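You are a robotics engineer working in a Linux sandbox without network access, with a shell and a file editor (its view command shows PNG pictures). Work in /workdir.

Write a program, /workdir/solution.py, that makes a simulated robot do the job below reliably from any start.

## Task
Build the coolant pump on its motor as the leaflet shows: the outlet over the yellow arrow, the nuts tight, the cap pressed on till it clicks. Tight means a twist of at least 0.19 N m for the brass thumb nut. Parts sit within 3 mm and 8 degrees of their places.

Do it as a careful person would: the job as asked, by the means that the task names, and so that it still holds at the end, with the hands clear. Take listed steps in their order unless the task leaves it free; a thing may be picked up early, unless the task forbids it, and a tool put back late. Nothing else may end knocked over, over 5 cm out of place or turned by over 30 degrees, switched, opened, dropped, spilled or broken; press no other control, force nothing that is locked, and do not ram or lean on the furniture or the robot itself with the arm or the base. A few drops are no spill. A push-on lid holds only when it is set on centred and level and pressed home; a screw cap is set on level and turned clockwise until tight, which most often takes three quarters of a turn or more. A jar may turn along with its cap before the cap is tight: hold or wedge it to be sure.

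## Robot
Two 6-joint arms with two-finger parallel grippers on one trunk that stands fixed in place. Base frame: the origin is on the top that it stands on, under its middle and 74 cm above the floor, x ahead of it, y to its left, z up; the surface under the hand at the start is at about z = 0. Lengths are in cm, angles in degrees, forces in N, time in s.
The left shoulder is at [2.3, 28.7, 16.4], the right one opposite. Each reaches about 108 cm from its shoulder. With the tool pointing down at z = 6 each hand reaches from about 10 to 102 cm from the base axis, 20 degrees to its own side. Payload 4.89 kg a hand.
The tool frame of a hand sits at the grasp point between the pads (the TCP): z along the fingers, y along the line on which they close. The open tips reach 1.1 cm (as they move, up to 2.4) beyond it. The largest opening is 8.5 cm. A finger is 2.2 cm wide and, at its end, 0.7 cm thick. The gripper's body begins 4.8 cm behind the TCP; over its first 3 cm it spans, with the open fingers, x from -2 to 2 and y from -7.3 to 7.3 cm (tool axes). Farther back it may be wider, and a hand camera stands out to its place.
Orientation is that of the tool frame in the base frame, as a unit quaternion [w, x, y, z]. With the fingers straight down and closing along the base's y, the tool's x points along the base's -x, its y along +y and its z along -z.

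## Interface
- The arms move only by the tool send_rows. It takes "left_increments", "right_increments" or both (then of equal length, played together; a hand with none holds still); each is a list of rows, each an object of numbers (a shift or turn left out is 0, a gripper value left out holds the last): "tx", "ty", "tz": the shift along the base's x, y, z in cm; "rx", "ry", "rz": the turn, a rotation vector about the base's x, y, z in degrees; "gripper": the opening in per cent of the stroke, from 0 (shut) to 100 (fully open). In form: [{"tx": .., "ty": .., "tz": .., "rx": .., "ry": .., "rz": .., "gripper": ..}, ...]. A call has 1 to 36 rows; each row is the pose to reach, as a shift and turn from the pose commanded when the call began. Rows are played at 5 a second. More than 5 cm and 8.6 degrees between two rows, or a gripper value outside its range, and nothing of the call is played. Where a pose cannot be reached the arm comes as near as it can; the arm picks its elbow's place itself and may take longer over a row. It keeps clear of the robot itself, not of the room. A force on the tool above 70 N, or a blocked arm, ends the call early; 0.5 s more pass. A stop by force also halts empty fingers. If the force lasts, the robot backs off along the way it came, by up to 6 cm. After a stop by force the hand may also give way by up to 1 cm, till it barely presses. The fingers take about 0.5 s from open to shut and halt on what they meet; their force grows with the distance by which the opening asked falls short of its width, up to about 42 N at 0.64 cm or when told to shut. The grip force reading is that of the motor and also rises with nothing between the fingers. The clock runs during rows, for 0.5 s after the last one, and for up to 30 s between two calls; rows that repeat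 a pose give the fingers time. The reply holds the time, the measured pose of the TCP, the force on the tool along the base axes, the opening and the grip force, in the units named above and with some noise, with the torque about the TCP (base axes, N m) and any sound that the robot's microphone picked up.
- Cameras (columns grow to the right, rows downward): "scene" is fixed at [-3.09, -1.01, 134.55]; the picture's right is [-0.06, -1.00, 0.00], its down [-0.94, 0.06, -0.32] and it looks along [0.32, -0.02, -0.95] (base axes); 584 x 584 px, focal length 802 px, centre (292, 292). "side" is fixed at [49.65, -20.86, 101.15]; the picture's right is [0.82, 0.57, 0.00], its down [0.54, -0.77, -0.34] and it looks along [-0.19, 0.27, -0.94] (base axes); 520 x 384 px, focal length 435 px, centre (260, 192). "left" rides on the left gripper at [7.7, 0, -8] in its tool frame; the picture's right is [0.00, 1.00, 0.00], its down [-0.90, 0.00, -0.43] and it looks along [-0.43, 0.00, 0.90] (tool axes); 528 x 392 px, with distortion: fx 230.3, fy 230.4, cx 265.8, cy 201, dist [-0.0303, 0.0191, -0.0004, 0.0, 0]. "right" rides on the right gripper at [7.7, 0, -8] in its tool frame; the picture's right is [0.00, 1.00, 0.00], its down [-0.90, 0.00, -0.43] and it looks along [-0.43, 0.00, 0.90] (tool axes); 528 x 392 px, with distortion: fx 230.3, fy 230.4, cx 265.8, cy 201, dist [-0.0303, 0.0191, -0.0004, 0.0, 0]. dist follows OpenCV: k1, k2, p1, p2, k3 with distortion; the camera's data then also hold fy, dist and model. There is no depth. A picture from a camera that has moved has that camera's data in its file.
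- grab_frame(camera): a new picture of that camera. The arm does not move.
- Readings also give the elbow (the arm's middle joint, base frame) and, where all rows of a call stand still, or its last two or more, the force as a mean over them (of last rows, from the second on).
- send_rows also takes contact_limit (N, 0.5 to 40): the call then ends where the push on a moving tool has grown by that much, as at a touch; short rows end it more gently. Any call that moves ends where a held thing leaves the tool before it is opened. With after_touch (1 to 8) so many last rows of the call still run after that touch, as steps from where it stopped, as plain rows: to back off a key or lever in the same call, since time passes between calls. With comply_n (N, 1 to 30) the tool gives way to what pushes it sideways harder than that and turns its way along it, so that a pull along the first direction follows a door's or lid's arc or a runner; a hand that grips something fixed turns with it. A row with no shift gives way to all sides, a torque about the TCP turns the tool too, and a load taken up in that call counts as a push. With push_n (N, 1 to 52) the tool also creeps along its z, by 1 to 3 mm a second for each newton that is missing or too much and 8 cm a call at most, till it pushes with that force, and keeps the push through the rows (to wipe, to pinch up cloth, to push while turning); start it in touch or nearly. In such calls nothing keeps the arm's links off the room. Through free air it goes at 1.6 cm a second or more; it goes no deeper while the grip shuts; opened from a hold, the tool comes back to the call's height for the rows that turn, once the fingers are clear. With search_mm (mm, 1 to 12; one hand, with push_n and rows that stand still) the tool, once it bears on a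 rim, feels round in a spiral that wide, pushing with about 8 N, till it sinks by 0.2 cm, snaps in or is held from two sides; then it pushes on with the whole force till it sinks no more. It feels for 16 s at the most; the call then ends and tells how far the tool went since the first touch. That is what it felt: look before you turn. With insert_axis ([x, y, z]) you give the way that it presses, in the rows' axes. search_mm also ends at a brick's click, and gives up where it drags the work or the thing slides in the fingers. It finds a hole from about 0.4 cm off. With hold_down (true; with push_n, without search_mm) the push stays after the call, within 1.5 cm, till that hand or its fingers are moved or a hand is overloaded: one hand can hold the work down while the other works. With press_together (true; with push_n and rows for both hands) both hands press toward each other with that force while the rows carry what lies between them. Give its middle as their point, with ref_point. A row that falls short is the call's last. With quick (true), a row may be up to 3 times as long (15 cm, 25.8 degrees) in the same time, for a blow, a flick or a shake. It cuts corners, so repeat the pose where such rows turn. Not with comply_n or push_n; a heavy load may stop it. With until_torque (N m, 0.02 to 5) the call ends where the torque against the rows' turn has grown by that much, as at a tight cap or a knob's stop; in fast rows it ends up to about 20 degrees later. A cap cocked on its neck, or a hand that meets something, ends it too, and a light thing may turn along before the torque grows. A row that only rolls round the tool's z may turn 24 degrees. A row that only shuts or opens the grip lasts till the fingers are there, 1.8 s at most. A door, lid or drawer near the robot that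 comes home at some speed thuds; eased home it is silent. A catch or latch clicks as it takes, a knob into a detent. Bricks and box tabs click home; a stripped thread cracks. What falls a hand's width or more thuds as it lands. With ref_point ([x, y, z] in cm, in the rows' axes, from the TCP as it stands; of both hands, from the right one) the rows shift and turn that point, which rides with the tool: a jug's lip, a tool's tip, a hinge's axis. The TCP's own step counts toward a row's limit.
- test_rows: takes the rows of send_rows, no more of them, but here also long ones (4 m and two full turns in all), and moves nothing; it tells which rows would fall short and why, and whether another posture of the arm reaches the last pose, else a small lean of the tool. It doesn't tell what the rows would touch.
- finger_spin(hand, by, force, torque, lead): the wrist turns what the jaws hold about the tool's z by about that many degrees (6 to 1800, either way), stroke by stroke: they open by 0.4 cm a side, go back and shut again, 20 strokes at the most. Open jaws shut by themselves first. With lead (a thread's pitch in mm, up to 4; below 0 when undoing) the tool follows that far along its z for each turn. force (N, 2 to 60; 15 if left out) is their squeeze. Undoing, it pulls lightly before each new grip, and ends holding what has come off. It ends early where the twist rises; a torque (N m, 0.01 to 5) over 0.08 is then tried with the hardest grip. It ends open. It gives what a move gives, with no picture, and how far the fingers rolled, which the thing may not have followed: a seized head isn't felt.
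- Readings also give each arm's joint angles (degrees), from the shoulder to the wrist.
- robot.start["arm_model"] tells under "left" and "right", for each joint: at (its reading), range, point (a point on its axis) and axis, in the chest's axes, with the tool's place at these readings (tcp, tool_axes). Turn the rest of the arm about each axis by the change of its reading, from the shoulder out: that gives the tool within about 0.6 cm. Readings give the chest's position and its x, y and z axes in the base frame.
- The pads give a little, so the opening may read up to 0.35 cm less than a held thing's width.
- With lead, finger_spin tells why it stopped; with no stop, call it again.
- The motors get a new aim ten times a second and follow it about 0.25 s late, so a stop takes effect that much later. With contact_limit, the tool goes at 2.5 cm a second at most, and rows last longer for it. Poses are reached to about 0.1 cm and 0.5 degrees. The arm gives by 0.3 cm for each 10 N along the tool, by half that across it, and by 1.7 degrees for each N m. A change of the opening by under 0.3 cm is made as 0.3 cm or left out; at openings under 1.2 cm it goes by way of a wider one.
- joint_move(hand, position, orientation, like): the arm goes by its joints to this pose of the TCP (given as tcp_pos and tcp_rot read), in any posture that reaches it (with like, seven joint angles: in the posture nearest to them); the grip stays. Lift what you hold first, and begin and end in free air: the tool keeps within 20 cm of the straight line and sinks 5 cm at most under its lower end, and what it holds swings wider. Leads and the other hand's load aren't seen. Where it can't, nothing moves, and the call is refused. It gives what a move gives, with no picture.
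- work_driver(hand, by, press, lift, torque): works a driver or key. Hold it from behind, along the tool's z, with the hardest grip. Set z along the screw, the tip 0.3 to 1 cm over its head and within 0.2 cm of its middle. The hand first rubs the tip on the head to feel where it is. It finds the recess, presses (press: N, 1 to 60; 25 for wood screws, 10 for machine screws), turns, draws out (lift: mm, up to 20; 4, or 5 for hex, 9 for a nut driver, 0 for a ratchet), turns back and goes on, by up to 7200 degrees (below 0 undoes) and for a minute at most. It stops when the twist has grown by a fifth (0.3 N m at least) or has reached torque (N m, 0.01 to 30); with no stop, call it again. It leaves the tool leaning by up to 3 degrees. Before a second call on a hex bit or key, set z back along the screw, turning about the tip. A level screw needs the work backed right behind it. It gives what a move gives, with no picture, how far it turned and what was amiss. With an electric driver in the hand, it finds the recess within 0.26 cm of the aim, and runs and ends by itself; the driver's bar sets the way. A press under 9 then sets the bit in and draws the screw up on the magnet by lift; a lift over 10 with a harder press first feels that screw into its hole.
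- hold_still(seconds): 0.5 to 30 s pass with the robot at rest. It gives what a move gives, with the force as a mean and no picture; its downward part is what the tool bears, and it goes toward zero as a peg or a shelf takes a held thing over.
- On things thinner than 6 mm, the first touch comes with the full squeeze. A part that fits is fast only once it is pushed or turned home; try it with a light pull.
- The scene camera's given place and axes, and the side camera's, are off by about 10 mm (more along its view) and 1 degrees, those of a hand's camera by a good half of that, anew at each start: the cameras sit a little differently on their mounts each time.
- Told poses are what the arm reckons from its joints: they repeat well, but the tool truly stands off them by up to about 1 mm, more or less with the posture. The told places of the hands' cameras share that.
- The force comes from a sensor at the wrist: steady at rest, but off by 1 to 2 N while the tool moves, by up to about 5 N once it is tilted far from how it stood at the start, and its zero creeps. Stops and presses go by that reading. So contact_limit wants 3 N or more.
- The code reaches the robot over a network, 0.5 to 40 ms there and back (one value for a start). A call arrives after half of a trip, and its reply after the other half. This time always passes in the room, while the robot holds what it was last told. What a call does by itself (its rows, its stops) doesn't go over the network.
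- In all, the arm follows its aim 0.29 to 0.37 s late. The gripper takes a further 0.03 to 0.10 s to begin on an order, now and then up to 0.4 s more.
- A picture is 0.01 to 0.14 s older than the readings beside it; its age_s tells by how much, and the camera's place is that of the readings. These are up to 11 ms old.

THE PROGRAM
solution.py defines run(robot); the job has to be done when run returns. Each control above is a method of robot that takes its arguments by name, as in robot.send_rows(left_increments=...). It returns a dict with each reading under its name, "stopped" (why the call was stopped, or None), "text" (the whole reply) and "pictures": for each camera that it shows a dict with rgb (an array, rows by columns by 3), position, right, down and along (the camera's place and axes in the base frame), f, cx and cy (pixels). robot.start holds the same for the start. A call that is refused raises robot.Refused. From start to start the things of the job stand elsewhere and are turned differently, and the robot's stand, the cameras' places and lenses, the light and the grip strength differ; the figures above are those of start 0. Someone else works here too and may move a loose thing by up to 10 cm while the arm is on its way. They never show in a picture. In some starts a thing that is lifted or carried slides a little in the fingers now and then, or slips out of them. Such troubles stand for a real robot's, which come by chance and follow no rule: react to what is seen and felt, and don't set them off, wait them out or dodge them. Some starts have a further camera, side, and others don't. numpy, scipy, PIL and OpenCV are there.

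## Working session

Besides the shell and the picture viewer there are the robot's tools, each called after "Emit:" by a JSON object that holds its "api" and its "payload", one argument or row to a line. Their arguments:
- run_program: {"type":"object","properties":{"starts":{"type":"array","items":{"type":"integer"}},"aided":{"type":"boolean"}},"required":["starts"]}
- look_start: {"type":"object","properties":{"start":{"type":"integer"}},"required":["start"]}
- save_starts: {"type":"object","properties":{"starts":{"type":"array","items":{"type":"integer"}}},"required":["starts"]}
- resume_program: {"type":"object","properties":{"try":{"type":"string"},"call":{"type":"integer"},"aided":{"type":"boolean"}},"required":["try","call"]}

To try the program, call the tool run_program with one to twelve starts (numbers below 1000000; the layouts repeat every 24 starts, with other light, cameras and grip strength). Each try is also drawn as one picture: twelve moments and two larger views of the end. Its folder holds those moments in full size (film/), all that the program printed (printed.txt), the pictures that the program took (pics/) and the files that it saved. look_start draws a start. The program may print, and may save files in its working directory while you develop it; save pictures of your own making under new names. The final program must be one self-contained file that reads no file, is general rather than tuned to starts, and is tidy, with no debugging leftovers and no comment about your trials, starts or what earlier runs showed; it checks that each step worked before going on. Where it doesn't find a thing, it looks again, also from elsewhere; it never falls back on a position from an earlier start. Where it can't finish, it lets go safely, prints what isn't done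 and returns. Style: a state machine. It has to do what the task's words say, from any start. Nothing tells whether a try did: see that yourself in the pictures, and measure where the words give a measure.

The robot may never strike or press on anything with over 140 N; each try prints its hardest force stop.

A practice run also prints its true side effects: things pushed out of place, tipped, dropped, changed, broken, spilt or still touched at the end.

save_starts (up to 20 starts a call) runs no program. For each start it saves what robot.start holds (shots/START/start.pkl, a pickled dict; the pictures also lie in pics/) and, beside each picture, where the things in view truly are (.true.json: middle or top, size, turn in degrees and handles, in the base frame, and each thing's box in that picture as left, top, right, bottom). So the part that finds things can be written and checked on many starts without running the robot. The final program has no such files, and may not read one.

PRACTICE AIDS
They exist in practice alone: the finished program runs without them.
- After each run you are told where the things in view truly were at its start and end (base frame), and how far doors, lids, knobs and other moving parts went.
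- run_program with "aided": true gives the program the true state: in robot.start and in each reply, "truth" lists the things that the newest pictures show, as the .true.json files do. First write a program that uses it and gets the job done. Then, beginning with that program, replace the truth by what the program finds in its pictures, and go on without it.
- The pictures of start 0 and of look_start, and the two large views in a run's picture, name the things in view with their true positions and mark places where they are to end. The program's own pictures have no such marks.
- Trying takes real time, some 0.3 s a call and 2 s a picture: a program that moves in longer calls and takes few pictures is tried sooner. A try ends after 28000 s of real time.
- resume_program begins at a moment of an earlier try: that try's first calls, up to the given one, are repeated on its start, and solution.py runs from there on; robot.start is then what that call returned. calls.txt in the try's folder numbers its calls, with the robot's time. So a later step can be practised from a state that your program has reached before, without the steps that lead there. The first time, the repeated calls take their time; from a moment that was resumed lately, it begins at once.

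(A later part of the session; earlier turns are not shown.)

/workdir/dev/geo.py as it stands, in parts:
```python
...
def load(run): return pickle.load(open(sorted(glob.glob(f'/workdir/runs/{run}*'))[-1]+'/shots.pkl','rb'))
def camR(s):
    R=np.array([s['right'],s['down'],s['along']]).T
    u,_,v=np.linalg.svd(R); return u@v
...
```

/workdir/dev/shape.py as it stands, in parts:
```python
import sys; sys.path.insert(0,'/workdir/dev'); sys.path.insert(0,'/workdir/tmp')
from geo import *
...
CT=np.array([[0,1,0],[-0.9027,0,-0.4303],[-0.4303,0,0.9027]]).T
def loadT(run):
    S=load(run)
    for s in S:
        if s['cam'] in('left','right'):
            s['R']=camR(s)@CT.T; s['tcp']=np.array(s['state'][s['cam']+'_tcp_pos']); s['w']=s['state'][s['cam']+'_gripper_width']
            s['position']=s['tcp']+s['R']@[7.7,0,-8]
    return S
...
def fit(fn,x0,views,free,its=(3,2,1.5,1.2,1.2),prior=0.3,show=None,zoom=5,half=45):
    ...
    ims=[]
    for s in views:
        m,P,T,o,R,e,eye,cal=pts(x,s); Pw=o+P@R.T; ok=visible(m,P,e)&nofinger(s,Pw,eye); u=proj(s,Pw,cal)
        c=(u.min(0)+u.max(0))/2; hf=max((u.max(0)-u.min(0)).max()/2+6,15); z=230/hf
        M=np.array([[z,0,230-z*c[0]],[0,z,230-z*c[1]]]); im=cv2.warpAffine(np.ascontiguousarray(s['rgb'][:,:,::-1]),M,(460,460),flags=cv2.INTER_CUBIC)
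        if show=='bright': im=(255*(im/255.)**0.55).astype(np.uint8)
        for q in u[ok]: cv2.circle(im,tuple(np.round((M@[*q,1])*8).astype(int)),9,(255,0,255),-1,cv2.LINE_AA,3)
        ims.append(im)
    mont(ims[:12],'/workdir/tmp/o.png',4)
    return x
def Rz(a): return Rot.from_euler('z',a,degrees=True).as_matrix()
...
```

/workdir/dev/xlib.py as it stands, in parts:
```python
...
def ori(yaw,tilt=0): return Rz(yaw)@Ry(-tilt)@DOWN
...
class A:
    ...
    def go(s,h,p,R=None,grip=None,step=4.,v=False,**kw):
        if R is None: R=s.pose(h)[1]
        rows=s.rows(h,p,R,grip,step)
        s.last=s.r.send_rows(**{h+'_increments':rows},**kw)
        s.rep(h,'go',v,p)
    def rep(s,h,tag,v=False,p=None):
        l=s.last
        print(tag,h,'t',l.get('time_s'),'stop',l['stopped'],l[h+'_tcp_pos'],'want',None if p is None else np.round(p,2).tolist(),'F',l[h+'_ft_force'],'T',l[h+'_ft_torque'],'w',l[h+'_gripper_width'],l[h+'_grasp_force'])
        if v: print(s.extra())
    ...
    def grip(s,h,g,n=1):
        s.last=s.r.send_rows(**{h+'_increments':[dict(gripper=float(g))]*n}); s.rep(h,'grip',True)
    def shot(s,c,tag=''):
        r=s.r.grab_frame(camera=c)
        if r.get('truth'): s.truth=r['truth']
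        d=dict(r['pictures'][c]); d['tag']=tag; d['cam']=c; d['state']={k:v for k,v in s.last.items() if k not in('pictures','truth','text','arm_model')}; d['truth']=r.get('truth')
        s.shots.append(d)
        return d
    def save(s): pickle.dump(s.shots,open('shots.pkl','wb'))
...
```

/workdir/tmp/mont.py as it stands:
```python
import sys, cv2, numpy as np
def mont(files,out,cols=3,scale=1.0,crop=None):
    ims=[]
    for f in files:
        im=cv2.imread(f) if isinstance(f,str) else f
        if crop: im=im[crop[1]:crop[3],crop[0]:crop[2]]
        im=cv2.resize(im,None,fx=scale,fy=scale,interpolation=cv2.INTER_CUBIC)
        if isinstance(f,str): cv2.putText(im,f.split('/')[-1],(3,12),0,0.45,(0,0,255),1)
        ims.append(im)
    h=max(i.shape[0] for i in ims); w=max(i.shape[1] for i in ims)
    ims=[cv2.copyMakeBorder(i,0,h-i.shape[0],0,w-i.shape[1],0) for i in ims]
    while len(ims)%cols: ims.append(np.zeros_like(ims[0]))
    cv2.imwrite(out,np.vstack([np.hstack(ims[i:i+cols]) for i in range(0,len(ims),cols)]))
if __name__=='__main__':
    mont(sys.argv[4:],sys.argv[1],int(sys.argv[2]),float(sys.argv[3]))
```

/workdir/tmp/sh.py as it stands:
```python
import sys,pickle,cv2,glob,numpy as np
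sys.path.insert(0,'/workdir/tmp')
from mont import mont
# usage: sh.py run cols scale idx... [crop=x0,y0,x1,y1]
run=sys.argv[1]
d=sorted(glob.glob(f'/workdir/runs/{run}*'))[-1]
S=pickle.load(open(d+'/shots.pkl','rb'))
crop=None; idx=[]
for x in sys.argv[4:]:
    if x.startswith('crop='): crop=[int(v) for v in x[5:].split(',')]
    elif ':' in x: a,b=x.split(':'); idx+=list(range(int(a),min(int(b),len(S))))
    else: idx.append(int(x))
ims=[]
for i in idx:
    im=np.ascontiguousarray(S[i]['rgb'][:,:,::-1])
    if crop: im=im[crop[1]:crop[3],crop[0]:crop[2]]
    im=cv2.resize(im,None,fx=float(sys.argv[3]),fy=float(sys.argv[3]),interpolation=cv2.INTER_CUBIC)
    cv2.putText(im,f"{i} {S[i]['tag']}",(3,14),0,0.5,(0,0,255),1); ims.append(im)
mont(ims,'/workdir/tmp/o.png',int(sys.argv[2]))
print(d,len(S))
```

Emit:
{"api": "run_program", "payload": {
  "starts": [24]
}}

```text
start 24: the program ran to its end; ended at 52 s after 54 calls; force stops 0; side effects: none; picture: runs/007_start24/film.png
truly, at the start (base frame, cm): pump motor middle [44.3, -22.5, 8.9], turned -116.0 degrees; white rear casing middle [36.2, -8.8, 2.1], turned -138.0 degrees; ceramic spindle middle [30.8, 26.5, 3.4], turned -68.0 degrees; carbon thrust ring middle [30.6, 21.6, 1.7], turned -68.0 degrees; carbon thrust ring middle [34.5, 23.2, 1.7], turned -68.0 degrees; green impeller middle [27.5, -1.5, 1.5], turned 87.0 degrees; red casing seal middle [34.9, 16.3, 1.6], turned -68.0 degrees; black front casing middle [20.2, -16.2, 2.3], turned -163.0 degrees; brass inlet strainer middle [23.0, 5.8, 1.1], turned -51.0 degrees; brass thumb nut middle [44.5, -6.0, 0.8], turned -74.0 degrees; brass thumb nut middle [31.7, -21.7, 0.8], turned 28.0 degrees; brass thumb nut middle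 [21.8, -29.4, 0.8], turned -66.0 degrees; orange inlet cap middle [44.9, 0.2, 0.9], turned -149.0 degrees; pump leaflet middle [67.5, 0.9, 13.3], turned -97.0 degrees; pump parts board middle [32.3, 22.8, 1.1], turned -68.0 degrees
truly, at the end (base frame, cm): pump motor middle [44.3, -22.5, 8.9], turned -116.0 degrees; white rear casing middle [36.2, -8.8, 2.1], turned -138.0 degrees; ceramic spindle middle [30.8, 26.5, 3.4], turned -68.0 degrees; carbon thrust ring middle [30.6, 21.6, 1.7], turned -68.0 degrees; carbon thrust ring middle [34.5, 23.2, 1.7], turned -68.0 degrees; green impeller middle [27.5, -1.5, 1.5], turned 87.0 degrees; red casing seal middle [34.9, 16.3, 1.6], turned -68.0 degrees; black front casing middle [20.2, -16.2, 2.3], turned -163.0 degrees; brass inlet strainer middle [23.0, 5.8, 1.1], turned -51.0 degrees; brass thumb nut middle [44.5, -6.0, 0.8], turned -74.0 degrees; brass thumb nut middle [31.7, -21.7, 0.8], turned 28.0 degrees; brass thumb nut middle [21.8, -29.4, 0.8], turned -66.0 degrees; orange inlet cap middle [44.9, 0.2, 0.9], turned -149.0 degrees; pump parts board middle [32.3, 22.8, 1.1], turned -68.0 degrees; pump leaflet middle [67.5, 0.9, 13.3], turned -97.0 degrees
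 0.    0.  ] F [0.2, 0.8, 1.0]
  wait 28.2 err [-0.01  0.08 -0.03] rot [-0.11  0.    0.  ] F [0.2, 0.7, 0.9]
  fix 29.0 err [ 0.01  0.06 -0.06] rot [0. 0. 0.] F [0.4, 0.8, 1.1]
      off [ 0.02 -0.02 -0.03]
  fix 29.9 err [0.02 0.04 0.01] rot [-0.11  0.    0.  ] F [0.2, 0.4, 0.9]
      off [ 0.01 -0.02  0.07]
  fix 30.7 err [ 0.04  0.03 -0.03] rot [-0.11  0.    0.  ] F [0.1, 1.0, 1.2]
      off [ 0.02 -0.01 -0.04]
  down 31.6 err [ 0.03  0.01 -0.  ] rot [0. 0. 0.] F [-0.2, 0.5, 0.5]
      off [ 0.01 -0.03 -0.51]
  down 32.4 err [ 0.03 -0.01 -0.06] rot [0. 0. 0.] F [0.1, 0.1, 0.2]
      off [ 0.01 -0.05 -1.07]
  down 33.2 err [ 0.03 -0.01  0.03] rot [0. 0. 0.] F [-0.4, 0.5, 1.0]
      off [ 0.01 -0.05 -1.48]
  down 34.1 err [ 0.02 -0.02  0.02] rot [0. 0. 0.] F [0.3, 0.4, 0.2]
      off [ 0.   -0.06 -1.99]
step x 35.0 err [ 0.01 -0.02  0.02] rot [-0.11  0.    0.  ] F [0.1, 0.1, 0.2]
step x 35.8 err [-0.01 -0.02  0.02] rot [-0.11  0.    0.  ] F [0.0, 0.2, 0.1]
step x 36.6 err [-0.04 -0.02  0.02] rot [-0.11  0.    0.  ] F [0.0, 0.3, 0.3]
step x 37.5 err [-0.05 -0.02  0.02] rot [-0.11  0.    0.  ] F [0.1, 0.4, 0.1]
step x 38.3 err [0.01 0.03 0.03] rot [-0.11  0.    0.  ] F [0.4, 0.5, 0.5]
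step x 39.2 err [-0.01  0.03  0.03] rot [-0.11  0.    0.  ] F [0.3, 0.6, 0.6]
step x 40.0 err [-0.03  0.03  0.03] rot [-0.11  0.    0.  ] F [0.4, 0.5, 0.5]
step x 40.9 err [-0.05  0.03  0.03] rot [-0.11  0.    0.  ] F [0.4, 0.8, 0.6]
step y 41.7 err [-0.05  0.01  0.03] rot [-0.11  0.    0.  ] F [0.3, 0.6, 0.9]
step y 42.6 err [-0.05 -0.01  0.03] rot [-0.11  0.    0.  ] F [0.2, 0.6, 0.7]
step y 43.4 err [-0.05 -0.03  0.03] rot [-0.11  0.    0.  ] F [0.1, 0.6, 0.8]
step y 44.3 err [-0.05 -0.05  0.03] rot [-0.11  0.    0.  ] F [0.3, 0.7, 0.7]
step y 45.1 err [0.02 0.05 0.02] rot [-0.11  0.    0.  ] F [0.4, 0.3, 0.3]
step y 46.0 err [0.01 0.02 0.01] rot [-0.11  0.    0.  ] F [0.3, 0.3, 0.5]
step y 46.8 err [ 0.01 -0.    0.01] rot [-0.11  0.    0.  ] F [0.3, 0.4, 0.2]
step y 47.7 err [ 0.01 -0.02  0.01] rot [-0.11  0.    0.  ] F [0.4, 0.3, 0.4]
[ 0.01 -0.02  0.01] [0.6, 0.3, 0.6]
[ 0.01 -0.02  0.01] [0.5, 0.4, 0.5]
[ 0.01 -0.02  0.01] [0.5, 0.2, 0.5]
left hand would fall short: row 1 (row 1: the arm would meet the robot's body; short by 11.9 cm and 0.0 degrees; no clear posture reaches the last pose from here; it does with the tool turned by [0.0, 30.0, 0.0] degrees about the base axes)
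{'stopped': None, 'text': 'every row is in reach', 'every row is in reach': '', 'pictures': {}}
```

```bash
cd /workdir; d=$(ls -d runs/* | tail -1); cat $d/printed.txt | cut -c1-700
```

```text
away 2.4 err [-0.06 -0.01 -0.02] rot [0. 0. 0.] F [0.2, 0.5, 1.1]
arrive 3.9 err [-0.02  0.08  0.01] rot [-0.11 -0.11  0.  ] F [-0.2, 0.2, 0.5]
  wait 4.7 err [-0.02  0.05  0.01] rot [-0.11  0.    0.  ] F [0.0, 0.1, 0.2]
  wait 5.6 err [-0.02  0.05  0.01] rot [-0.11  0.    0.  ] F [0.1, 0.1, 0.1]
  fix 6.4 err [ 0.    0.   -0.01] rot [0. 0. 0.] F [0.2, 0.6, -0.3]
      off [ 0.02 -0.05 -0.02]
  fix 7.2 err [-0.03  0.03 -0.03] rot [-0.11  0.    0.  ] F [0.8, 0.8, 0.0]
      off [-0.03  0.03 -0.02]
  fix 8.1 err [-0.02 -0.01 -0.04] rot [0. 0. 0.] F [0.8, 0.2, 0.3]
      off [ 0.01 -0.04 -0.01]
  down 8.9 err [-0.02 -0.03  0.04] rot [0. 0. 0.] F [0.2, -0.4, 0.8]
      off [ 0.01 -0.06 -0.43]
  down 9.8 err [-0.01 -0.03  0.03] rot [0. 0. 0.] F [0.4, 1.2, 0.3]
      off [ 0.02 -0.06 -0.94]
  down 10.6 err [-0.02 -0.04 -0.01] rot [0. 0. 0.] F [-0.5, 0.9, 0.4]
      off [ 0.01 -0.07 -1.48]
  down 11.5 err [-0.01 -0.04 -0.03] rot [0. 0. 0.] F [-0.9, 0.5, 0.3]
      off [ 0.02 -0.07 -2.  ]
away 13.7 err [-0.07  0.01 -0.01] rot [-0.11 -0.11  0.  ] F [0.3, 0.6, 0.5]
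arrive 15.2 err [0.01 0.03 0.02] rot [0.   0.11 0.  ] F [-0.4, 0.4, 0.6]
  wait 16.0 err [-0.01  0.05  0.03] rot [-0.11  0.    0.  ] F [-0.2, 0.7, 0.5]
  wait 16.9 err [-0.01  0.05  0.03] rot [-0.11  0.    0.  ] F [-0.4, 0.6, 0.6]
  fix 17.7 err [-0.02  0.1   0.06] rot [-0.11  0.    0.  ] F [-0.3, 0.4, 0.8]
      off [-0.01  0.05  0.03]
  fix 18.6 err [ 0.04  0.03 -0.02] rot [-0.11  0.    0.  ] F [-0.7, 0.4, 0.3]
      off [ 0.06 -0.07 -0.08]
  fix 19.4 err [-0.05  0.03  0.  ] rot [-0.11  0.    0.  ] F [-0.4, 0.9, 0.1]
      off [-0.09 -0.    0.02]
  down 20.2 err [-0.02  0.02 -0.01] rot [0. 0. 0.] F [0.3, 0.9, 1.4]
      off [-0.06 -0.01 -0.49]
  down 21.1 err [-0.03  0.01 -0.06] rot [0. 0. 0.] F [-0.1, 0.9, 0.6]
      off [-0.07 -0.02 -1.04]
  down 21.9 err [-0.03  0.01  0.04] rot [0. 0. 0.] F [-0.1, 0.6, 0.2]
      off [-0.07 -0.02 -1.44]
  down 22.8 err [-0.04  0.01  0.02] rot [0. 0. 0.] F [-0.1, 0.2, 1.0]
      off [-0.08 -0.02 -1.96]
away 25.0 err [0.01 0.03 0.01] rot [-0.11  0.    0.  ] F [0.3, 0.3, 0.1]
arrive 26.5 err [-0.02  0.06 -0.02] rot [ 0.   -0.11  0.  ] F [0.2, 0.9, 1.2]
  wait 27.3 err [-0.01  0.08 -0.02] rot [-0.11  0.    0.  ] F [0.2, 0.8, 1.0]
  wait 28.2 err [-0.01  0.08 -0.03] rot [-0.11  0.    0.  ] F [0.2, 0.7, 0.9]
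  fix 29.0 err [ 0.01  0.06 -0.06] rot [0. 0. 0.] F [0.4, 0.8, 1.1]
      off [ 0.02 -0.02 -0.03]
  fix 29.9 err [0.02 0.04 0.01] rot [-0.11  0.    0.  ] F [0.2, 0.4, 0.9]
      off [ 0.01 -0.02  0.07]
  fix 30.7 err [ 0.04  0.03 -0.03] rot [-0.11  0.    0.  ] F [0.1, 1.0, 1.2]
      off [ 0.02 -0.01 -0.04]
  down 31.6 err [ 0.03  0.01 -0.  ] rot [0. 0. 0.] F [-0.2, 0.5, 0.5]
      off [ 0.01 -0.03 -0.51]
  down 32.4 err [ 0.03 -0.01 -0.06] rot [0. 0. 0.] F [0.1, 0.1, 0.2]
      off [ 0.01 -0.05 -1.07]
  down 33.2 err [ 0.03 -0.01  0.03] rot [0. 0. 0.] F [-0.4, 0.5, 1.0]
      off [ 0.01 -0.05 -1.48]
  down 34.1 err [ 0.02 -0.02  0.02] rot [0. 0. 0.] F [0.3, 0.4, 0.2]
      off [ 0.   -0.06 -1.99]
step x 35.0 err [ 0.01 -0.02  0.02] rot [-0.11  0.    0.  ] F [0.1, 0.1, 0.2]
step x 35.8 err [-0.01 -0.02  0.02] rot [-0.11  0.    0.  ] F [0.0, 0.2, 0.1]
step x 36.6 err [-0.04 -0.02  0.02] rot [-0.11  0.    0.  ] F [0.0, 0.3, 0.3]
step x 37.5 err [-0.05 -0.02  0.02] rot [-0.11  0.    0.  ] F [0.1, 0.4, 0.1]
step x 38.3 err [0.01 0.03 0.03] rot [-0.11  0.    0.  ] F [0.4, 0.5, 0.5]
step x 39.2 err [-0.01  0.03  0.03] rot [-0.11  0.    0.  ] F [0.3, 0.6, 0.6]
step x 40.0 err [-0.03  0.03  0.03] rot [-0.11  0.    0.  ] F [0.4, 0.5, 0.5]
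step x 40.9 err [-0.05  0.03  0.03] rot [-0.11  0.    0.  ] F [0.4, 0.8, 0.6]
step y 41.7 err [-0.05  0.01  0.03] rot [-0.11  0.    0.  ] F [0.3, 0.6, 0.9]
step y 42.6 err [-0.05 -0.01  0.03] rot [-0.11  0.    0.  ] F [0.2, 0.6, 0.7]
step y 43.4 err [-0.05 -0.03  0.03] rot [-0.11  0.    0.  ] F [0.1, 0.6, 0.8]
step y 44.3 err [-0.05 -0.05  0.03] rot [-0.11  0.    0.  ] F [0.3, 0.7, 0.7]
step y 45.1 err [0.02 0.05 0.02] rot [-0.11  0.    0.  ] F [0.4, 0.3, 0.3]
step y 46.0 err [0.01 0.02 0.01] rot [-0.11  0.    0.  ] F [0.3, 0.3, 0.5]
step y 46.8 err [ 0.01 -0.    0.01] rot [-0.11  0.    0.  ] F [0.3, 0.4, 0.2]
step y 47.7 err [ 0.01 -0.02  0.01] rot [-0.11  0.    0.  ] F [0.4, 0.3, 0.4]
[ 0.01 -0.02  0.01] [0.6, 0.3, 0.6]
[ 0.01 -0.02  0.01] [0.5, 0.4, 0.5]
[ 0.01 -0.02  0.01] [0.5, 0.2, 0.5]
left hand would fall short: row 1 (row 1: the arm would meet the robot's body; short by 11.9 cm and 0.0 degrees; no clear posture reaches the last pose from here; it does with the tool turned by [0.0, 30.0, 0.0] degrees about the base axes)
{'stopped': None, 'text': 'every row is in reach', 'every row is in reach': '', 'pictures': {}}
```

```bash
cd /workdir; python3 - <<'E'
import sys; sys.path.insert(0,'dev'); sys.path.insert(0,'tmp')
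from geo import *
from mont import mont
S=load('006')
ims=[(255*(S[i]['rgb'][200:392,190:340,::-1]/255.)**0.5).astype(np.uint8) for i in(10,28,4,46)]
mont(ims,'tmp/o1.png',4,3)
ims=[]
for i in range(24):
    for h in('left','right'):
        im=cv2.imread(f'shots/{i}/pics/000_{h}.png'); cv2.putText(im,str(i),(5,35),0,1.3,(0,0,255),2); ims.append(im)
mont(ims,'tmp/o.png',8,0.44)
E
```

```text
(no output)
```

View /workdir/tmp/o1.png

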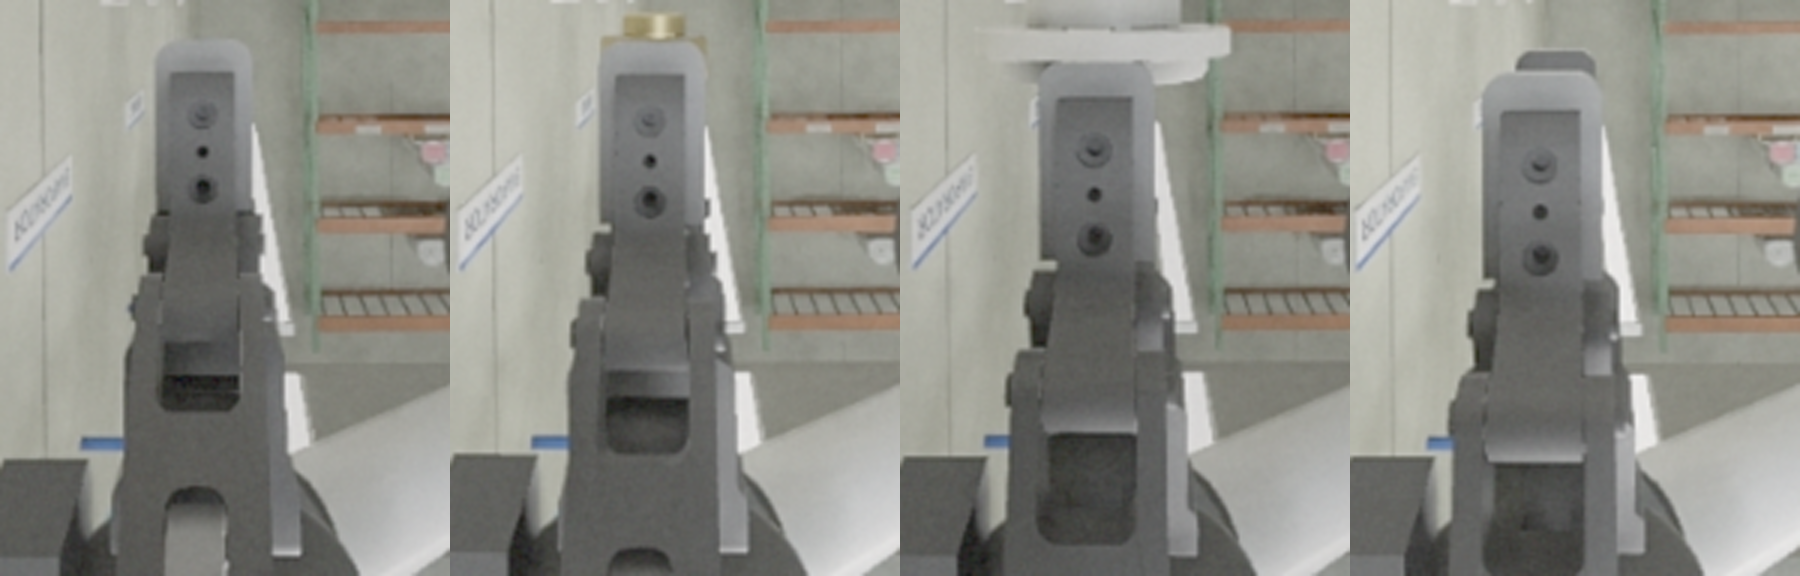

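View /workdir/tmp/o.png

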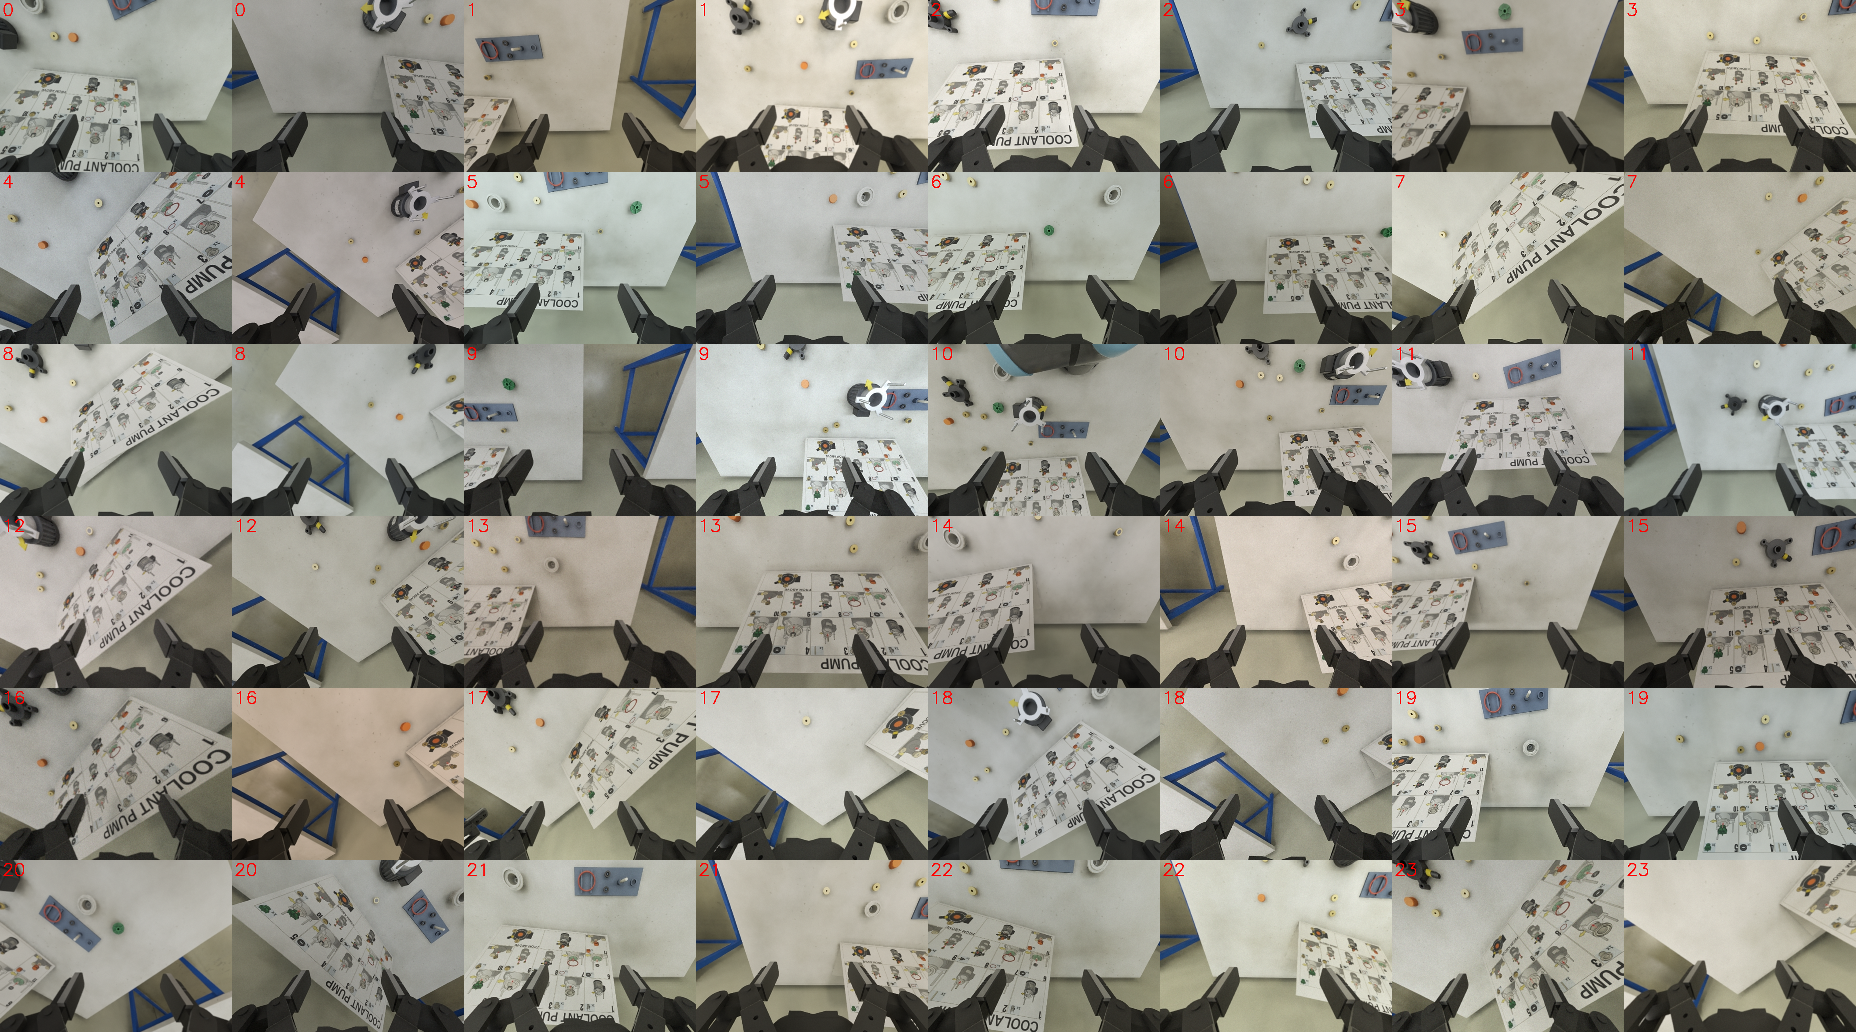

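```bash
cd /workdir; python3 - <<'E'
import pickle,numpy as np,json
from scipy.spatial.transform import Rotation as Rot
for i in range(24):
    st=pickle.load(open(f'shots/{i}/start.pkl','rb'))
    o=[]
    for h in('left','right'):
        s=st['pictures'][h];q=st[h+'_tcp_rot']; R=Rot.from_quat([*q[1:],q[0]]).as_matrix()
        d=s['position']-np.array(st[h+'_tcp_pos'])
        o.append(f"{np.round(R.T@d,2)} {np.round(R.T@s['along'],2)} {s['rgb'].shape[:2]} {s['f']} {s.get('fy')} {s['cx']} {s['cy']} {s.get('model')} {s.get('dist')}")
    t=json.load(open(f'shots/{i}/pics/000_scene.true.json'))['things']
    print(i,o[0] if i==0 or '230.3' not in o[0] else o[0][:40],'|',o[1] if '230.3' not in o[1] else o[1][:40], t[0]['foot_top_z'],t[0]['size'], st['left_tcp_rot'],st['right_tcp_rot'], 'side' in st['pictures'])
E
cat > dev/ylib.py <<'E'
import sys; sys.path.insert(0,'/workdir/dev')
from xlib import *
import shape as SH
def reach(w): return 2.43-5.7+np.sqrt(5.7**2-(w/2-0.6)**2)
def pol(r,a): return np.array([r*np.cos(np.radians(a)),r*np.sin(np.radians(a))])
class B(A):
    def __init__(s,robot):
        A.__init__(s,robot); s.cmd={h:A.pose(s,h) for h in('left','right')}
    def pose(s,h): return s.cmd[h]
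    def meas(s,h): return A.pose(s,h)
    def go(s,h,p,R=None,grip=None,step=4.,v=False,**kw):
        if R is None: R=s.cmd[h][1]
        p=np.array(p,float); p0=s.cmd[h][0]
        A.go(s,h,p,R,grip,step,v,**kw)
        st=s.last['stopped']; m=s.meas(h)
        if st and "row's line" in st:
            d=p-p0; s.cmd[h]=(p0+d*np.dot(m[0]-p0,d)/np.dot(d,d),R)
        elif st or 'push_n' in kw or 'comply_n' in kw: s.cmd[h]=m
        else: s.cmd[h]=(p,R)
        return st
    def still(s,h,t=0.5): s.last=s.r.hold_still(seconds=t); s.rep(h,'still',True)
    def push(s,h,n=3,**kw):
        s.last=s.r.send_rows(**{h+'_increments':[{'tz':0.}]*n},**kw); s.rep(h,'push',True); s.cmd[h]=s.meas(h)
    def w(s,h,w,n=1): s.grip(h,min(100,w/8.5*100),n)
    def shotT(s,h,tag=''):
        d=s.shot(h,tag); d['R']=SH.camR(d)@SH.CT.T; d['tcp']=s.meas(h)[0]; d['w']=s.last[h+'_gripper_width']; d['position']=d['tcp']+d['R']@[7.7,0,-8]; return d
    def pick(s,h,xy,w,tip,yaw,close=0,opening=2.):
        s.go(h,[*xy,26],ori(yaw),grip=min(100,(w+opening)/8.5*100))
        s.go(h,[*xy,tip+reach(w)+2]); s.go(h,[*xy,tip+reach(w)],step=1,contact_limit=10)
        s.w(h,close,2); s.shotT(h,'gripped')
        s.go(h,[*xy,tip+reach(w)+3],step=1); s.go(h,[*xy,26]); s.shotT(h,'lifted')
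def motor_fn(x,s):
    st=[pol(4.5,a) for a in(60,180,300)]; zf=12.4
    c=[(0,0,1.83,zf),(0,0,3.1,zf)]
    f=[(*p,.29,zf+.3,17.5) for p in st]; l=[]
    for a in (60,180,300):
        R=Rz(a); w=.77; e=5.27
        l+=[(R@[3.2,w,zf],R@[e,w,zf]),(R@[3.2,-w,zf],R@[e,-w,zf]),(R@[e,w,zf],R@[e,-w,zf])]
    return dict(c=c,f=f,l=l),np.array([x['x'],x['y'],x['z']]),Rz(x['yaw'])
E
cat > solution.py <<'E'
import sys; sys.path.insert(0,'/workdir/dev')
from ylib import *
def run(robot):
    a=B(robot); L='left'
    a.go('right',[45,-55,40],ori(0))
    M=np.array([43.56,-22.9]); my=-86.2; yaw=my+90
    a.go(L,[45,5,30],ori(0))
    V=[]
    for y in (yaw-60,yaw):
        a.go(L,[*M,21],ori(y)); V.append(a.shotT(L,'motor'))
    x=SH.fit(motor_fn,dict(x=M[0],y=M[1],z=0,yaw=my),V,['x','y','z','yaw'])
    M=np.array([x['x'],x['y']-0.0])
    def down(z0,z1,lim=6):
        a.go(L,[*M,26],ori(yaw)); a.go(L,[*M,z0]); a.shotT(L,'above')
        st=a.go(L,[*M,z1],step=0.3,contact_limit=lim); a.still(L); a.shotT(L,'down'); return st
    def leave(w):
        a.w(L,w); a.shotT(L,'open'); a.go(L,[*M,21]); a.shotT(L,'left'); a.go(L,[*M,26])
    a.pick(L,[36.17,-8.82],5.8,3.05,0,opening=1.5)
    down(12.4+3.05+reach(5.8)+0.5,9.4+3.05+reach(5.8)-0.4); leave(6.3)
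    a.pick(L,[30.83,26.55],0.8,5.0,-68)
    down(10.4+4.4+2.43+.5,9.4+4.4+2.43-0.4); leave(1.6)
    a.pick(L,[30.6,21.6],1.8,1.42,22,opening=1.2)
    down(15.3+2.43+.5,14.4+2.43); leave(2.4)
    a.pick(L,[27.53,-1.47],4.2,2.0,0)
    down(15.3+2+reach(4.2)+.5,13.7+reach(4.2)); leave(4.9)
    a.pick(L,[34.47,23.2],1.8,1.42,22,opening=1.2)
    down(15.3+2.43+.5,13.7+2.43); leave(2.4)
    a.pick(L,[34.9,16.38],5.6,1.3,22,close=5.3,opening=1.2)
    down(14.0+reach(5.5),12.6+reach(5.5)); leave(6.3)
    a.save()
E
```

```text
0 [ 7.65 -0.04 -7.93] [-0.43 -0.    0.9 ] (392, 528) 230.3 230.4 265.8 201.0 radial [-0.0303  0.0191 -0.0004  0.      0.    ] | [ 7.71  0.04 -7.99] [-0.43 -0.    0.9 ]  [0.0, 17.8] [11.6, 9.6, 17.8] [0.0, 0.0, 1.0, 0.0] [-0.001, 0.0, 1.0, 0.0] True
1 [ 7.68 -0.05 -7.94] [-0.43  0.    0.9 ]  | [ 7.72  0.01 -7.98] [-0.43 -0.    0.9 ]  [0.0, 17.8] [11.6, 9.6, 17.8] [0.0, 0.0, 1.0, -0.001] [-0.001, 0.0, 1.0, 0.0] True
2 [ 7.75  0.03 -7.92] [-0.43 -0.    0.9 ]  | [ 7.69 -0.01 -7.96] [-0.43 -0.    0.9 ]  [0.0, 17.8] [11.6, 9.6, 17.8] [0.0, 0.0, 1.0, 0.0] [0.0, 0.0, 1.0, 0.001] True
3 [ 7.62  0.05 -7.95] [-0.43  0.    0.9 ]  | [ 7.69  0.03 -7.95] [-0.43  0.    0.9 ]  [0.0, 17.8] [11.6, 9.6, 17.8] [0.0, 0.0, 1.0, 0.0] [-0.001, 0.0, 1.0, 0.0] True
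4 [ 7.67 -0.01 -7.92] [-0.43 -0.    0.9 ]  | [ 7.68  0.03 -8.01] [-0.43 -0.    0.9 ]  [0.0, 17.8] [11.6, 9.6, 17.8] [0.0, 0.0, 1.0, 0.0] [0.001, -0.001, 1.0, 0.0] True
5 [ 7.66 -0.02 -7.95] [-0.43  0.    0.9 ]  | [ 7.72  0.01 -7.96] [-0.43  0.    0.9 ]  [0.0, 17.8] [11.6, 9.6, 17.8] [0.0, 0.0, 1.0, 0.0] [0.0, 0.0, 1.0, 0.0] True
6 [ 7.78  0.05 -7.88] [-0.43 -0.    0.9 ]  | [ 7.72  0.03 -8.  ] [-0.43 -0.    0.9 ]  [0.0, 17.8] [11.6, 9.6, 17.8] [-0.001, 0.0, 1.0, -0.001] [0.0, 0.0, 1.0, 0.0] True
7 [ 7.63 -0.03 -7.91] [-0.43  0.    0.9 ]  | [ 7.67  0.01 -8.  ] [-0.43 -0.    0.9 ]  [0.0, 17.8] [11.6, 9.6, 17.8] [0.0, 0.001, 1.0, 0.0] [0.0, -0.001, 1.0, 0.0] True
8 [ 7.73 -0.08 -7.92] [-0.43  0.    0.9 ]  | [ 7.69  0.   -7.99] [-0.43 -0.    0.9 ]  [0.0, 17.8] [11.6, 9.6, 17.8] [0.0, 0.002, 1.0, 0.0] [0.0, 0.0, 1.0, 0.0] True
9 [ 7.7   0.02 -7.92] [-0.43  0.    0.9 ]  | [ 7.62  0.01 -7.75] [-0.43  0.    0.9 ]  [0.0, 17.8] [11.6, 9.6, 17.8] [0.0, 0.001, 1.0, 0.0] [0.0, 0.0, 1.0, 0.001] True
10 [ 7.71 -0.04 -7.93] [-0.43 -0.    0.9 ]  | [ 7.68 -0.03 -7.95] [-0.43  0.    0.9 ]  [0.0, 17.8] [11.6, 9.6, 17.8] [0.0, 0.0, 1.0, 0.0] [0.0, 0.0, 1.0, 0.0] True
11 [ 7.67  0.05 -7.9 ] [-0.43 -0.    0.9 ]  | [ 7.7   0.02 -7.97] [-0.43 -0.    0.9 ]  [0.0, 17.8] [11.6, 9.6, 17.8] [0.0, 0.0, 1.0, 0.0] [0.002, 0.0, 1.0, 0.001] True
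12 [ 7.73 -0.04 -7.89] [-0.43 -0.    0.9 ]  | [ 7.67 -0.02 -7.97] [-0.43  0.    0.9 ]  [0.0, 17.8] [11.6, 9.6, 17.8] [-0.001, 0.0, 1.0, 0.0] [0.0, 0.0, 1.0, -0.001] True
13 [ 7.73 -0.01 -7.95] [-0.43  0.    0.9 ]  | [ 7.67 -0.02 -7.98] [-0.43  0.    0.9 ]  [0.0, 17.8] [11.6, 9.6, 17.8] [0.0, 0.0, 1.0, 0.0] [0.001, 0.0, 1.0, 0.0] True
14 [ 7.64 -0.03 -7.96] [-0.43 -0.    0.9 ]  | [ 7.67  0.   -7.99] [-0.43 -0.    0.9 ]  [0.0, 17.8] [11.6, 9.6, 17.8] [0.0, 0.0, 1.0, 0.0] [0.001, 0.0, 1.0, 0.0] True
15 [ 7.72 -0.03 -7.91] [-0.43  0.    0.9 ]  | [ 7.69 -0.01 -7.97] [-0.43  0.    0.9 ]  [0.0, 17.8] [11.6, 9.6, 17.8] [0.0, 0.0, 1.0, 0.0] [0.0, 0.0, 1.0, 0.0] True
16 [ 7.73 -0.04 -7.93] [-0.43  0.    0.9 ]  | [ 7.71 -0.02 -8.01] [-0.43  0.    0.9 ]  [0.0, 17.8] [11.6, 9.6, 17.8] [0.0, 0.0, 1.0, 0.0] [0.0, 0.0, 1.0, 0.0] True
17 [ 7.74 -0.03 -7.91] [-0.43  0.    0.9 ]  | [ 7.68 -0.04 -7.94] [-0.43  0.    0.9 ]  [0.0, 17.8] [11.6, 9.6, 17.8] [0.0, 0.0, 1.0, 0.0] [0.0, 0.0, 1.0, 0.0] True
18 [ 7.69  0.   -7.91] [-0.43  0.    0.9 ]  | [ 7.68  0.02 -7.97] [-0.43  0.    0.9 ]  [0.0, 17.8] [11.6, 9.6, 17.8] [0.0, 0.0, 1.0, 0.0] [0.0, 0.0, 1.0, 0.0] True
19 [ 7.66  0.03 -7.95] [-0.43 -0.    0.9 ]  | [ 7.69  0.03 -8.  ] [-0.43 -0.    0.9 ]  [0.0, 17.8] [11.6, 9.6, 17.8] [0.0, 0.0, 1.0, 0.0] [0.0, 0.0, 1.0, 0.0] True
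20 [ 7.66 -0.01 -7.94] [-0.43 -0.    0.9 ]  | [ 7.68  0.   -7.99] [-0.43 -0.    0.9 ]  [0.0, 17.8] [11.6, 9.6, 17.8] [0.0, 0.0, 1.0, 0.0] [0.0, 0.0, 1.0, 0.0] True
21 [ 7.63 -0.02 -7.93] [-0.43  0.    0.9 ]  | [ 7.78  0.01 -7.92] [-0.43  0.    0.9 ]  [0.0, 17.8] [11.6, 9.6, 17.8] [0.0, 0.0, 1.0, 0.0] [0.0, 0.0, 1.0, 0.0] True
22 [ 7.66  0.04 -7.95] [-0.43  0.    0.9 ]  | [ 7.69  0.01 -8.  ] [-0.43  0.    0.9 ]  [0.0, 17.8] [11.6, 9.6, 17.8] [0.0, 0.001, 1.0, 0.001] [0.0, 0.0, 1.0, 0.0] True
23 [ 7.77 -0.01 -7.92] [-0.43 -0.    0.9 ]  | [ 7.82 -0.02 -7.94] [-0.43  0.    0.9 ]  [0.0, 17.8] [11.6, 9.6, 17.8] [-0.001, 0.0, 1.0, 0.001] [0.002, 0.0, 1.0, 0.0] True
```

Emit:
{"api": "run_program", "payload": {
  "starts": [0],
  "aided": true
}}

```text
start 0: the program ran to its end; ended at 133 s after 120 calls; force stops 0; side effects: none; picture: runs/008_start0/film.png
truly, at the start (base frame, cm): pump motor middle [44.3, -22.5, 8.9], turned -116.0 degrees; white rear casing middle [36.2, -8.8, 2.1], turned -138.0 degrees; ceramic spindle middle [30.8, 26.5, 3.4], turned -68.0 degrees; carbon thrust ring middle [30.6, 21.6, 1.7], turned -68.0 degrees; carbon thrust ring middle [34.5, 23.2, 1.7], turned -68.0 degrees; green impeller middle [27.5, -1.5, 1.5], turned 87.0 degrees; red casing seal middle [34.9, 16.3, 1.6], turned -68.0 degrees; black front casing middle [20.2, -16.2, 2.3], turned -163.0 degrees; brass inlet strainer middle [23.0, 5.8, 1.1], turned -51.0 degrees; brass thumb nut middle [44.5, -6.0, 0.8], turned -74.0 degrees; brass thumb nut middle [31.7, -21.7, 0.8], turned 28.0 degrees; brass thumb nut middle [21.8, -29.4, 0.8], turned -66.0 degrees; orange inlet cap middle [44.9, 0.2, 0.9], turned -149.0 degrees; pump leaflet middle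 [67.5, 0.9, 13.3], turned -97.0 degrees; pump parts board middle [32.3, 22.8, 1.1], turned -68.0 degrees
truly, at the end (base frame, cm): pump motor middle [44.3, -22.5, 8.9], turned -116.0 degrees; white rear casing middle [43.5, -22.7, 11.6], turned -131.0 degrees; ceramic spindle middle [43.5, -22.8, 12.7], turned 4.0 degrees; carbon thrust ring middle [43.5, -22.8, 10.9], turned -87.0 degrees; carbon thrust ring middle [43.5, -22.8, 14.4], turned -86.0 degrees; green impeller middle [43.5, -22.8, 12.7], turned 92.0 degrees; red casing seal middle [34.9, 16.4, 1.6], turned -68.0 degrees; black front casing middle [20.2, -16.2, 2.3], turned -163.0 degrees; brass inlet strainer middle [23.0, 5.8, 1.1], turned -51.0 degrees; brass thumb nut middle [44.5, -6.0, 0.8], turned -74.0 degrees; brass thumb nut middle [31.7, -21.7, 0.8], turned 28.0 degrees; brass thumb nut middle [21.8, -29.4, 0.8], turned -66.0 degrees; orange inlet cap middle [44.9, 0.2, 0.9], turned -149.0 degrees; pump leaflet middle [67.5, 0.9, 13.3], turned -97.0 degrees
[43.52, -22.84, 16.13] F [0.0, 0.5, 0.7] T [-0.09, 0.01, 0.0] w 1.82 41.8
still left t 110.1 stop None [43.52, -22.85, 16.68] want None F [0.2, 0.4, 0.5] T [-0.08, 0.04, 0.0] w 1.82 42.4

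grip left t 111.2 stop None [43.52, -22.85, 16.68] want None F [0.3, 0.5, 0.0] T [-0.06, 0.06, 0.01] w 2.38 0.0
left joints allow a turn about the tool's z of: [220.0, -120.0]
go left t 112.2 stop None [43.51, -22.84, 20.98] want [43.52, -22.84, 21.0] F [-0.1, 0.4, -0.5] T [-0.08, 0.0, -0.01] w 2.38 0.0
go left t 113.3 stop None [43.52, -22.86, 26.02] want [43.52, -22.84, 26.0] F [0.1, 0.3, -1.1] T [-0.05, 0.04, 0.0] w 2.38 0.1
go left t 116.1 stop None [34.87, 16.37, 25.92] want [34.9, 16.38, 26.0] F [0.0, 0.0, -0.1] T [0.01, 0.02, 0.02] w 6.86 0.0
go left t 118.0 stop None [34.86, 16.36, 5.24] want [34.9, 16.38, 5.29] F [0.2, 0.3, 0.5] T [-0.07, 0.03, 0.03] w 6.86 0.1
go left t 119.4 stop None [34.87, 16.34, 3.25] want [34.9, 16.38, 3.29] F [0.5, 0.0, 0.1] T [-0.01, 0.09, 0.02] w 6.86 0.1
grip left t 120.8 stop None [34.87, 16.33, 3.26] want None F [0.2, 0.2, -0.2] T [-0.03, 0.04, 0.01] w 5.25 1.4
left joints allow a turn about the tool's z of: [210.0, -130.0]
go left t 122.1 stop None [34.87, 16.41, 6.28] want [34.9, 16.38, 6.29] F [0.0, 0.0, -0.7] T [-0.01, 0.02, -0.01] w 5.15 0.0
go left t 123.8 stop None [34.85, 16.41, 25.96] want [34.9, 16.38, 26.0] F [0.3, 0.0, -0.6] T [0.01, 0.05, -0.01] w 5.15 0.0
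go left t 126.6 stop None [43.49, -22.86, 25.95] want [43.52, -22.84, 26.0] F [-0.1, 0.5, -0.5] T [-0.08, 0.01, 0.01] w 5.15 0.1
go left t 127.9 stop None [43.53, -22.87, 15.97] want [43.52, -22.84, 16.01] F [0.1, -0.2, 0.3] T [0.02, 0.02, 0.02] w 5.15 0.0
go left t 129.1 stop stopped in row 3 (left hand): the force on the tool changed by as much as was asked; the commanded pose now lies on the row's line, as far along as the tool got [43.5, -22.9, 15.86] want [43.52, -22.84, 14.61] F [0.0, -0.5, 0.7] T [0.02, 0.0, 0.01] w 5.15 0.1
still left t 130.1 stop None [43.5, -22.89, 15.88] want None F [-0.2, 0.0, 0.6] T [-0.01, -0.01, 0.01] w 5.15 0.0

grip left t 130.9 stop None [43.51, -22.96, 15.91] want None F [0.1, -3.1, 0.5] T [0.02, -0.01, 0.01] w 6.34 0.1
left joints allow a turn about the tool's z of: [220.0, -120.0]
go left t 132.0 stop None [43.51, -22.86, 21.01] want [43.52, -22.84, 21.0] F [0.1, 0.1, -0.7] T [-0.03, 0.04, -0.02] w 6.37 0.1
go left t 133.1 stop None [43.52, -22.88, 26.03] want [43.52, -22.84, 26.0] F [0.0, 0.4, -0.4] T [-0.07, 0.0, 0.0] w 6.37 0.2
```

```bash
cd /workdir; d=$(ls -d runs/* | tail -1); grep -v '^left joints\|^right joints' $d/printed.txt | grep -v "^go.*stop None" | sed 's/the force on the tool changed by as much as was asked; the commanded pose now lies on the row.s line, as far along as the tool got/TOUCH/' | cut -c1-220;  python3 tmp/sh.py $(basename $d) 6 1.6 2:38 crop=168,140,364,336
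```

```text
x=43.521(0.006) y=-22.844(0.006) z=0.084(0.016) yaw=-86.003(0.091) | med 0.284 417
grip left t 15.1 stop None [36.16, -8.81, 5.03] want None F [-0.1, 0.0, 0.3] T [0.01, 0.01, 0.02] w 5.68 41.3
go left t 23.2 stop stopped in row 10 (left hand): TOUCH [43.53, -22.89, 15.88] want [43.52, -22.84, 14.0] F [0.1, -0.8, 0.5] T [0.01, 0.01, 0.03] w 5.68 41.2
still left t 24.3 stop None [43.53, -22.87, 15.89] want None F [0.2, 0.0, 0.2] T [-0.03, 0.06, 0.03] w 5.68 41.4

grip left t 25.3 stop None [43.53, -22.97, 15.9] want None F [0.5, -2.8, -0.1] T [-0.03, 0.05, 0.02] w 6.34 0.1
grip left t 35.2 stop None [30.81, 26.53, 7.51] want None F [0.3, 0.2, 0.3] T [-0.04, 0.05, 0.02] w 0.79 41.7
go left t 44.2 stop stopped in row 6 (left hand): TOUCH [43.53, -22.89, 16.8] want [43.52, -22.84, 15.83] F [0.4, 0.4, 1.0] T [-0.08, 0.02, 0.02] w 0.79 41.2
still left t 45.2 stop None [43.52, -22.88, 16.8] want None F [-0.2, 0.2, 0.6] T [-0.04, -0.03, 0.02] w 0.79 42.0

grip left t 46.3 stop None [43.52, -22.88, 16.8] want None F [0.0, 0.5, 0.6] T [-0.08, 0.0, 0.02] w 1.65 0.0
grip left t 56.4 stop None [30.57, 21.58, 3.9] want None F [0.1, 0.2, 0.4] T [-0.05, 0.02, 0.02] w 1.82 41.7
still left t 67.0 stop None [43.52, -22.83, 16.8] want None F [-0.1, 0.6, 0.1] T [-0.09, -0.01, 0.03] w 1.82 42.3

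grip left t 68.9 stop None [43.52, -22.83, 16.84] want None F [0.2, 0.2, 0.3] T [-0.02, 0.05, 0.01] w 2.38 0.0
grip left t 78.2 stop None [27.49, -1.46, 4.27] want None F [0.4, 0.4, 0.3] T [-0.04, 0.09, 0.02] w 4.16 41.5
still left t 88.7 stop None [43.52, -22.86, 15.9] want None F [0.3, -0.3, 0.2] T [0.04, 0.07, 0.01] w 4.16 41.5

grip left t 89.7 stop None [43.52, -22.86, 15.9] want None F [0.1, 0.0, 0.8] T [0.0, 0.05, 0.01] w 4.92 0.0
grip left t 99.6 stop None [34.47, 23.17, 3.87] want None F [0.0, 0.2, 0.8] T [-0.03, -0.01, 0.02] w 1.82 41.5
go left t 109.1 stop stopped in row 8 (left hand): TOUCH [43.52, -22.85, 16.68] want [43.52, -22.84, 16.13] F [0.0, 0.5, 0.7] T [-0.09, 0.01, 0.0] w 1.82 41.8
still left t 110.1 stop None [43.52, -22.85, 16.68] want None F [0.2, 0.4, 0.5] T [-0.08, 0.04, 0.0] w 1.82 42.4

grip left t 111.2 stop None [43.52, -22.85, 16.68] want None F [0.3, 0.5, 0.0] T [-0.06, 0.06, 0.01] w 2.38 0.0
grip left t 120.8 stop None [34.87, 16.33, 3.26] want None F [0.2, 0.2, -0.2] T [-0.03, 0.04, 0.01] w 5.25 1.4
go left t 129.1 stop stopped in row 3 (left hand): TOUCH [43.5, -22.9, 15.86] want [43.52, -22.84, 14.61] F [0.0, -0.5, 0.7] T [0.02, 0.0, 0.01] w 5.15 0.1
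still left t 130.1 stop None [43.5, -22.89, 15.88] want None F [-0.2, 0.0, 0.6] T [-0.01, -0.01, 0.01] w 5.15 0.0

grip left t 130.9 stop None [43.51, -22.96, 15.91] want None F [0.1, -3.1, 0.5] T [0.02, -0.01, 0.01] w 6.34 0.1
/workdir/runs/008_start0 38
```

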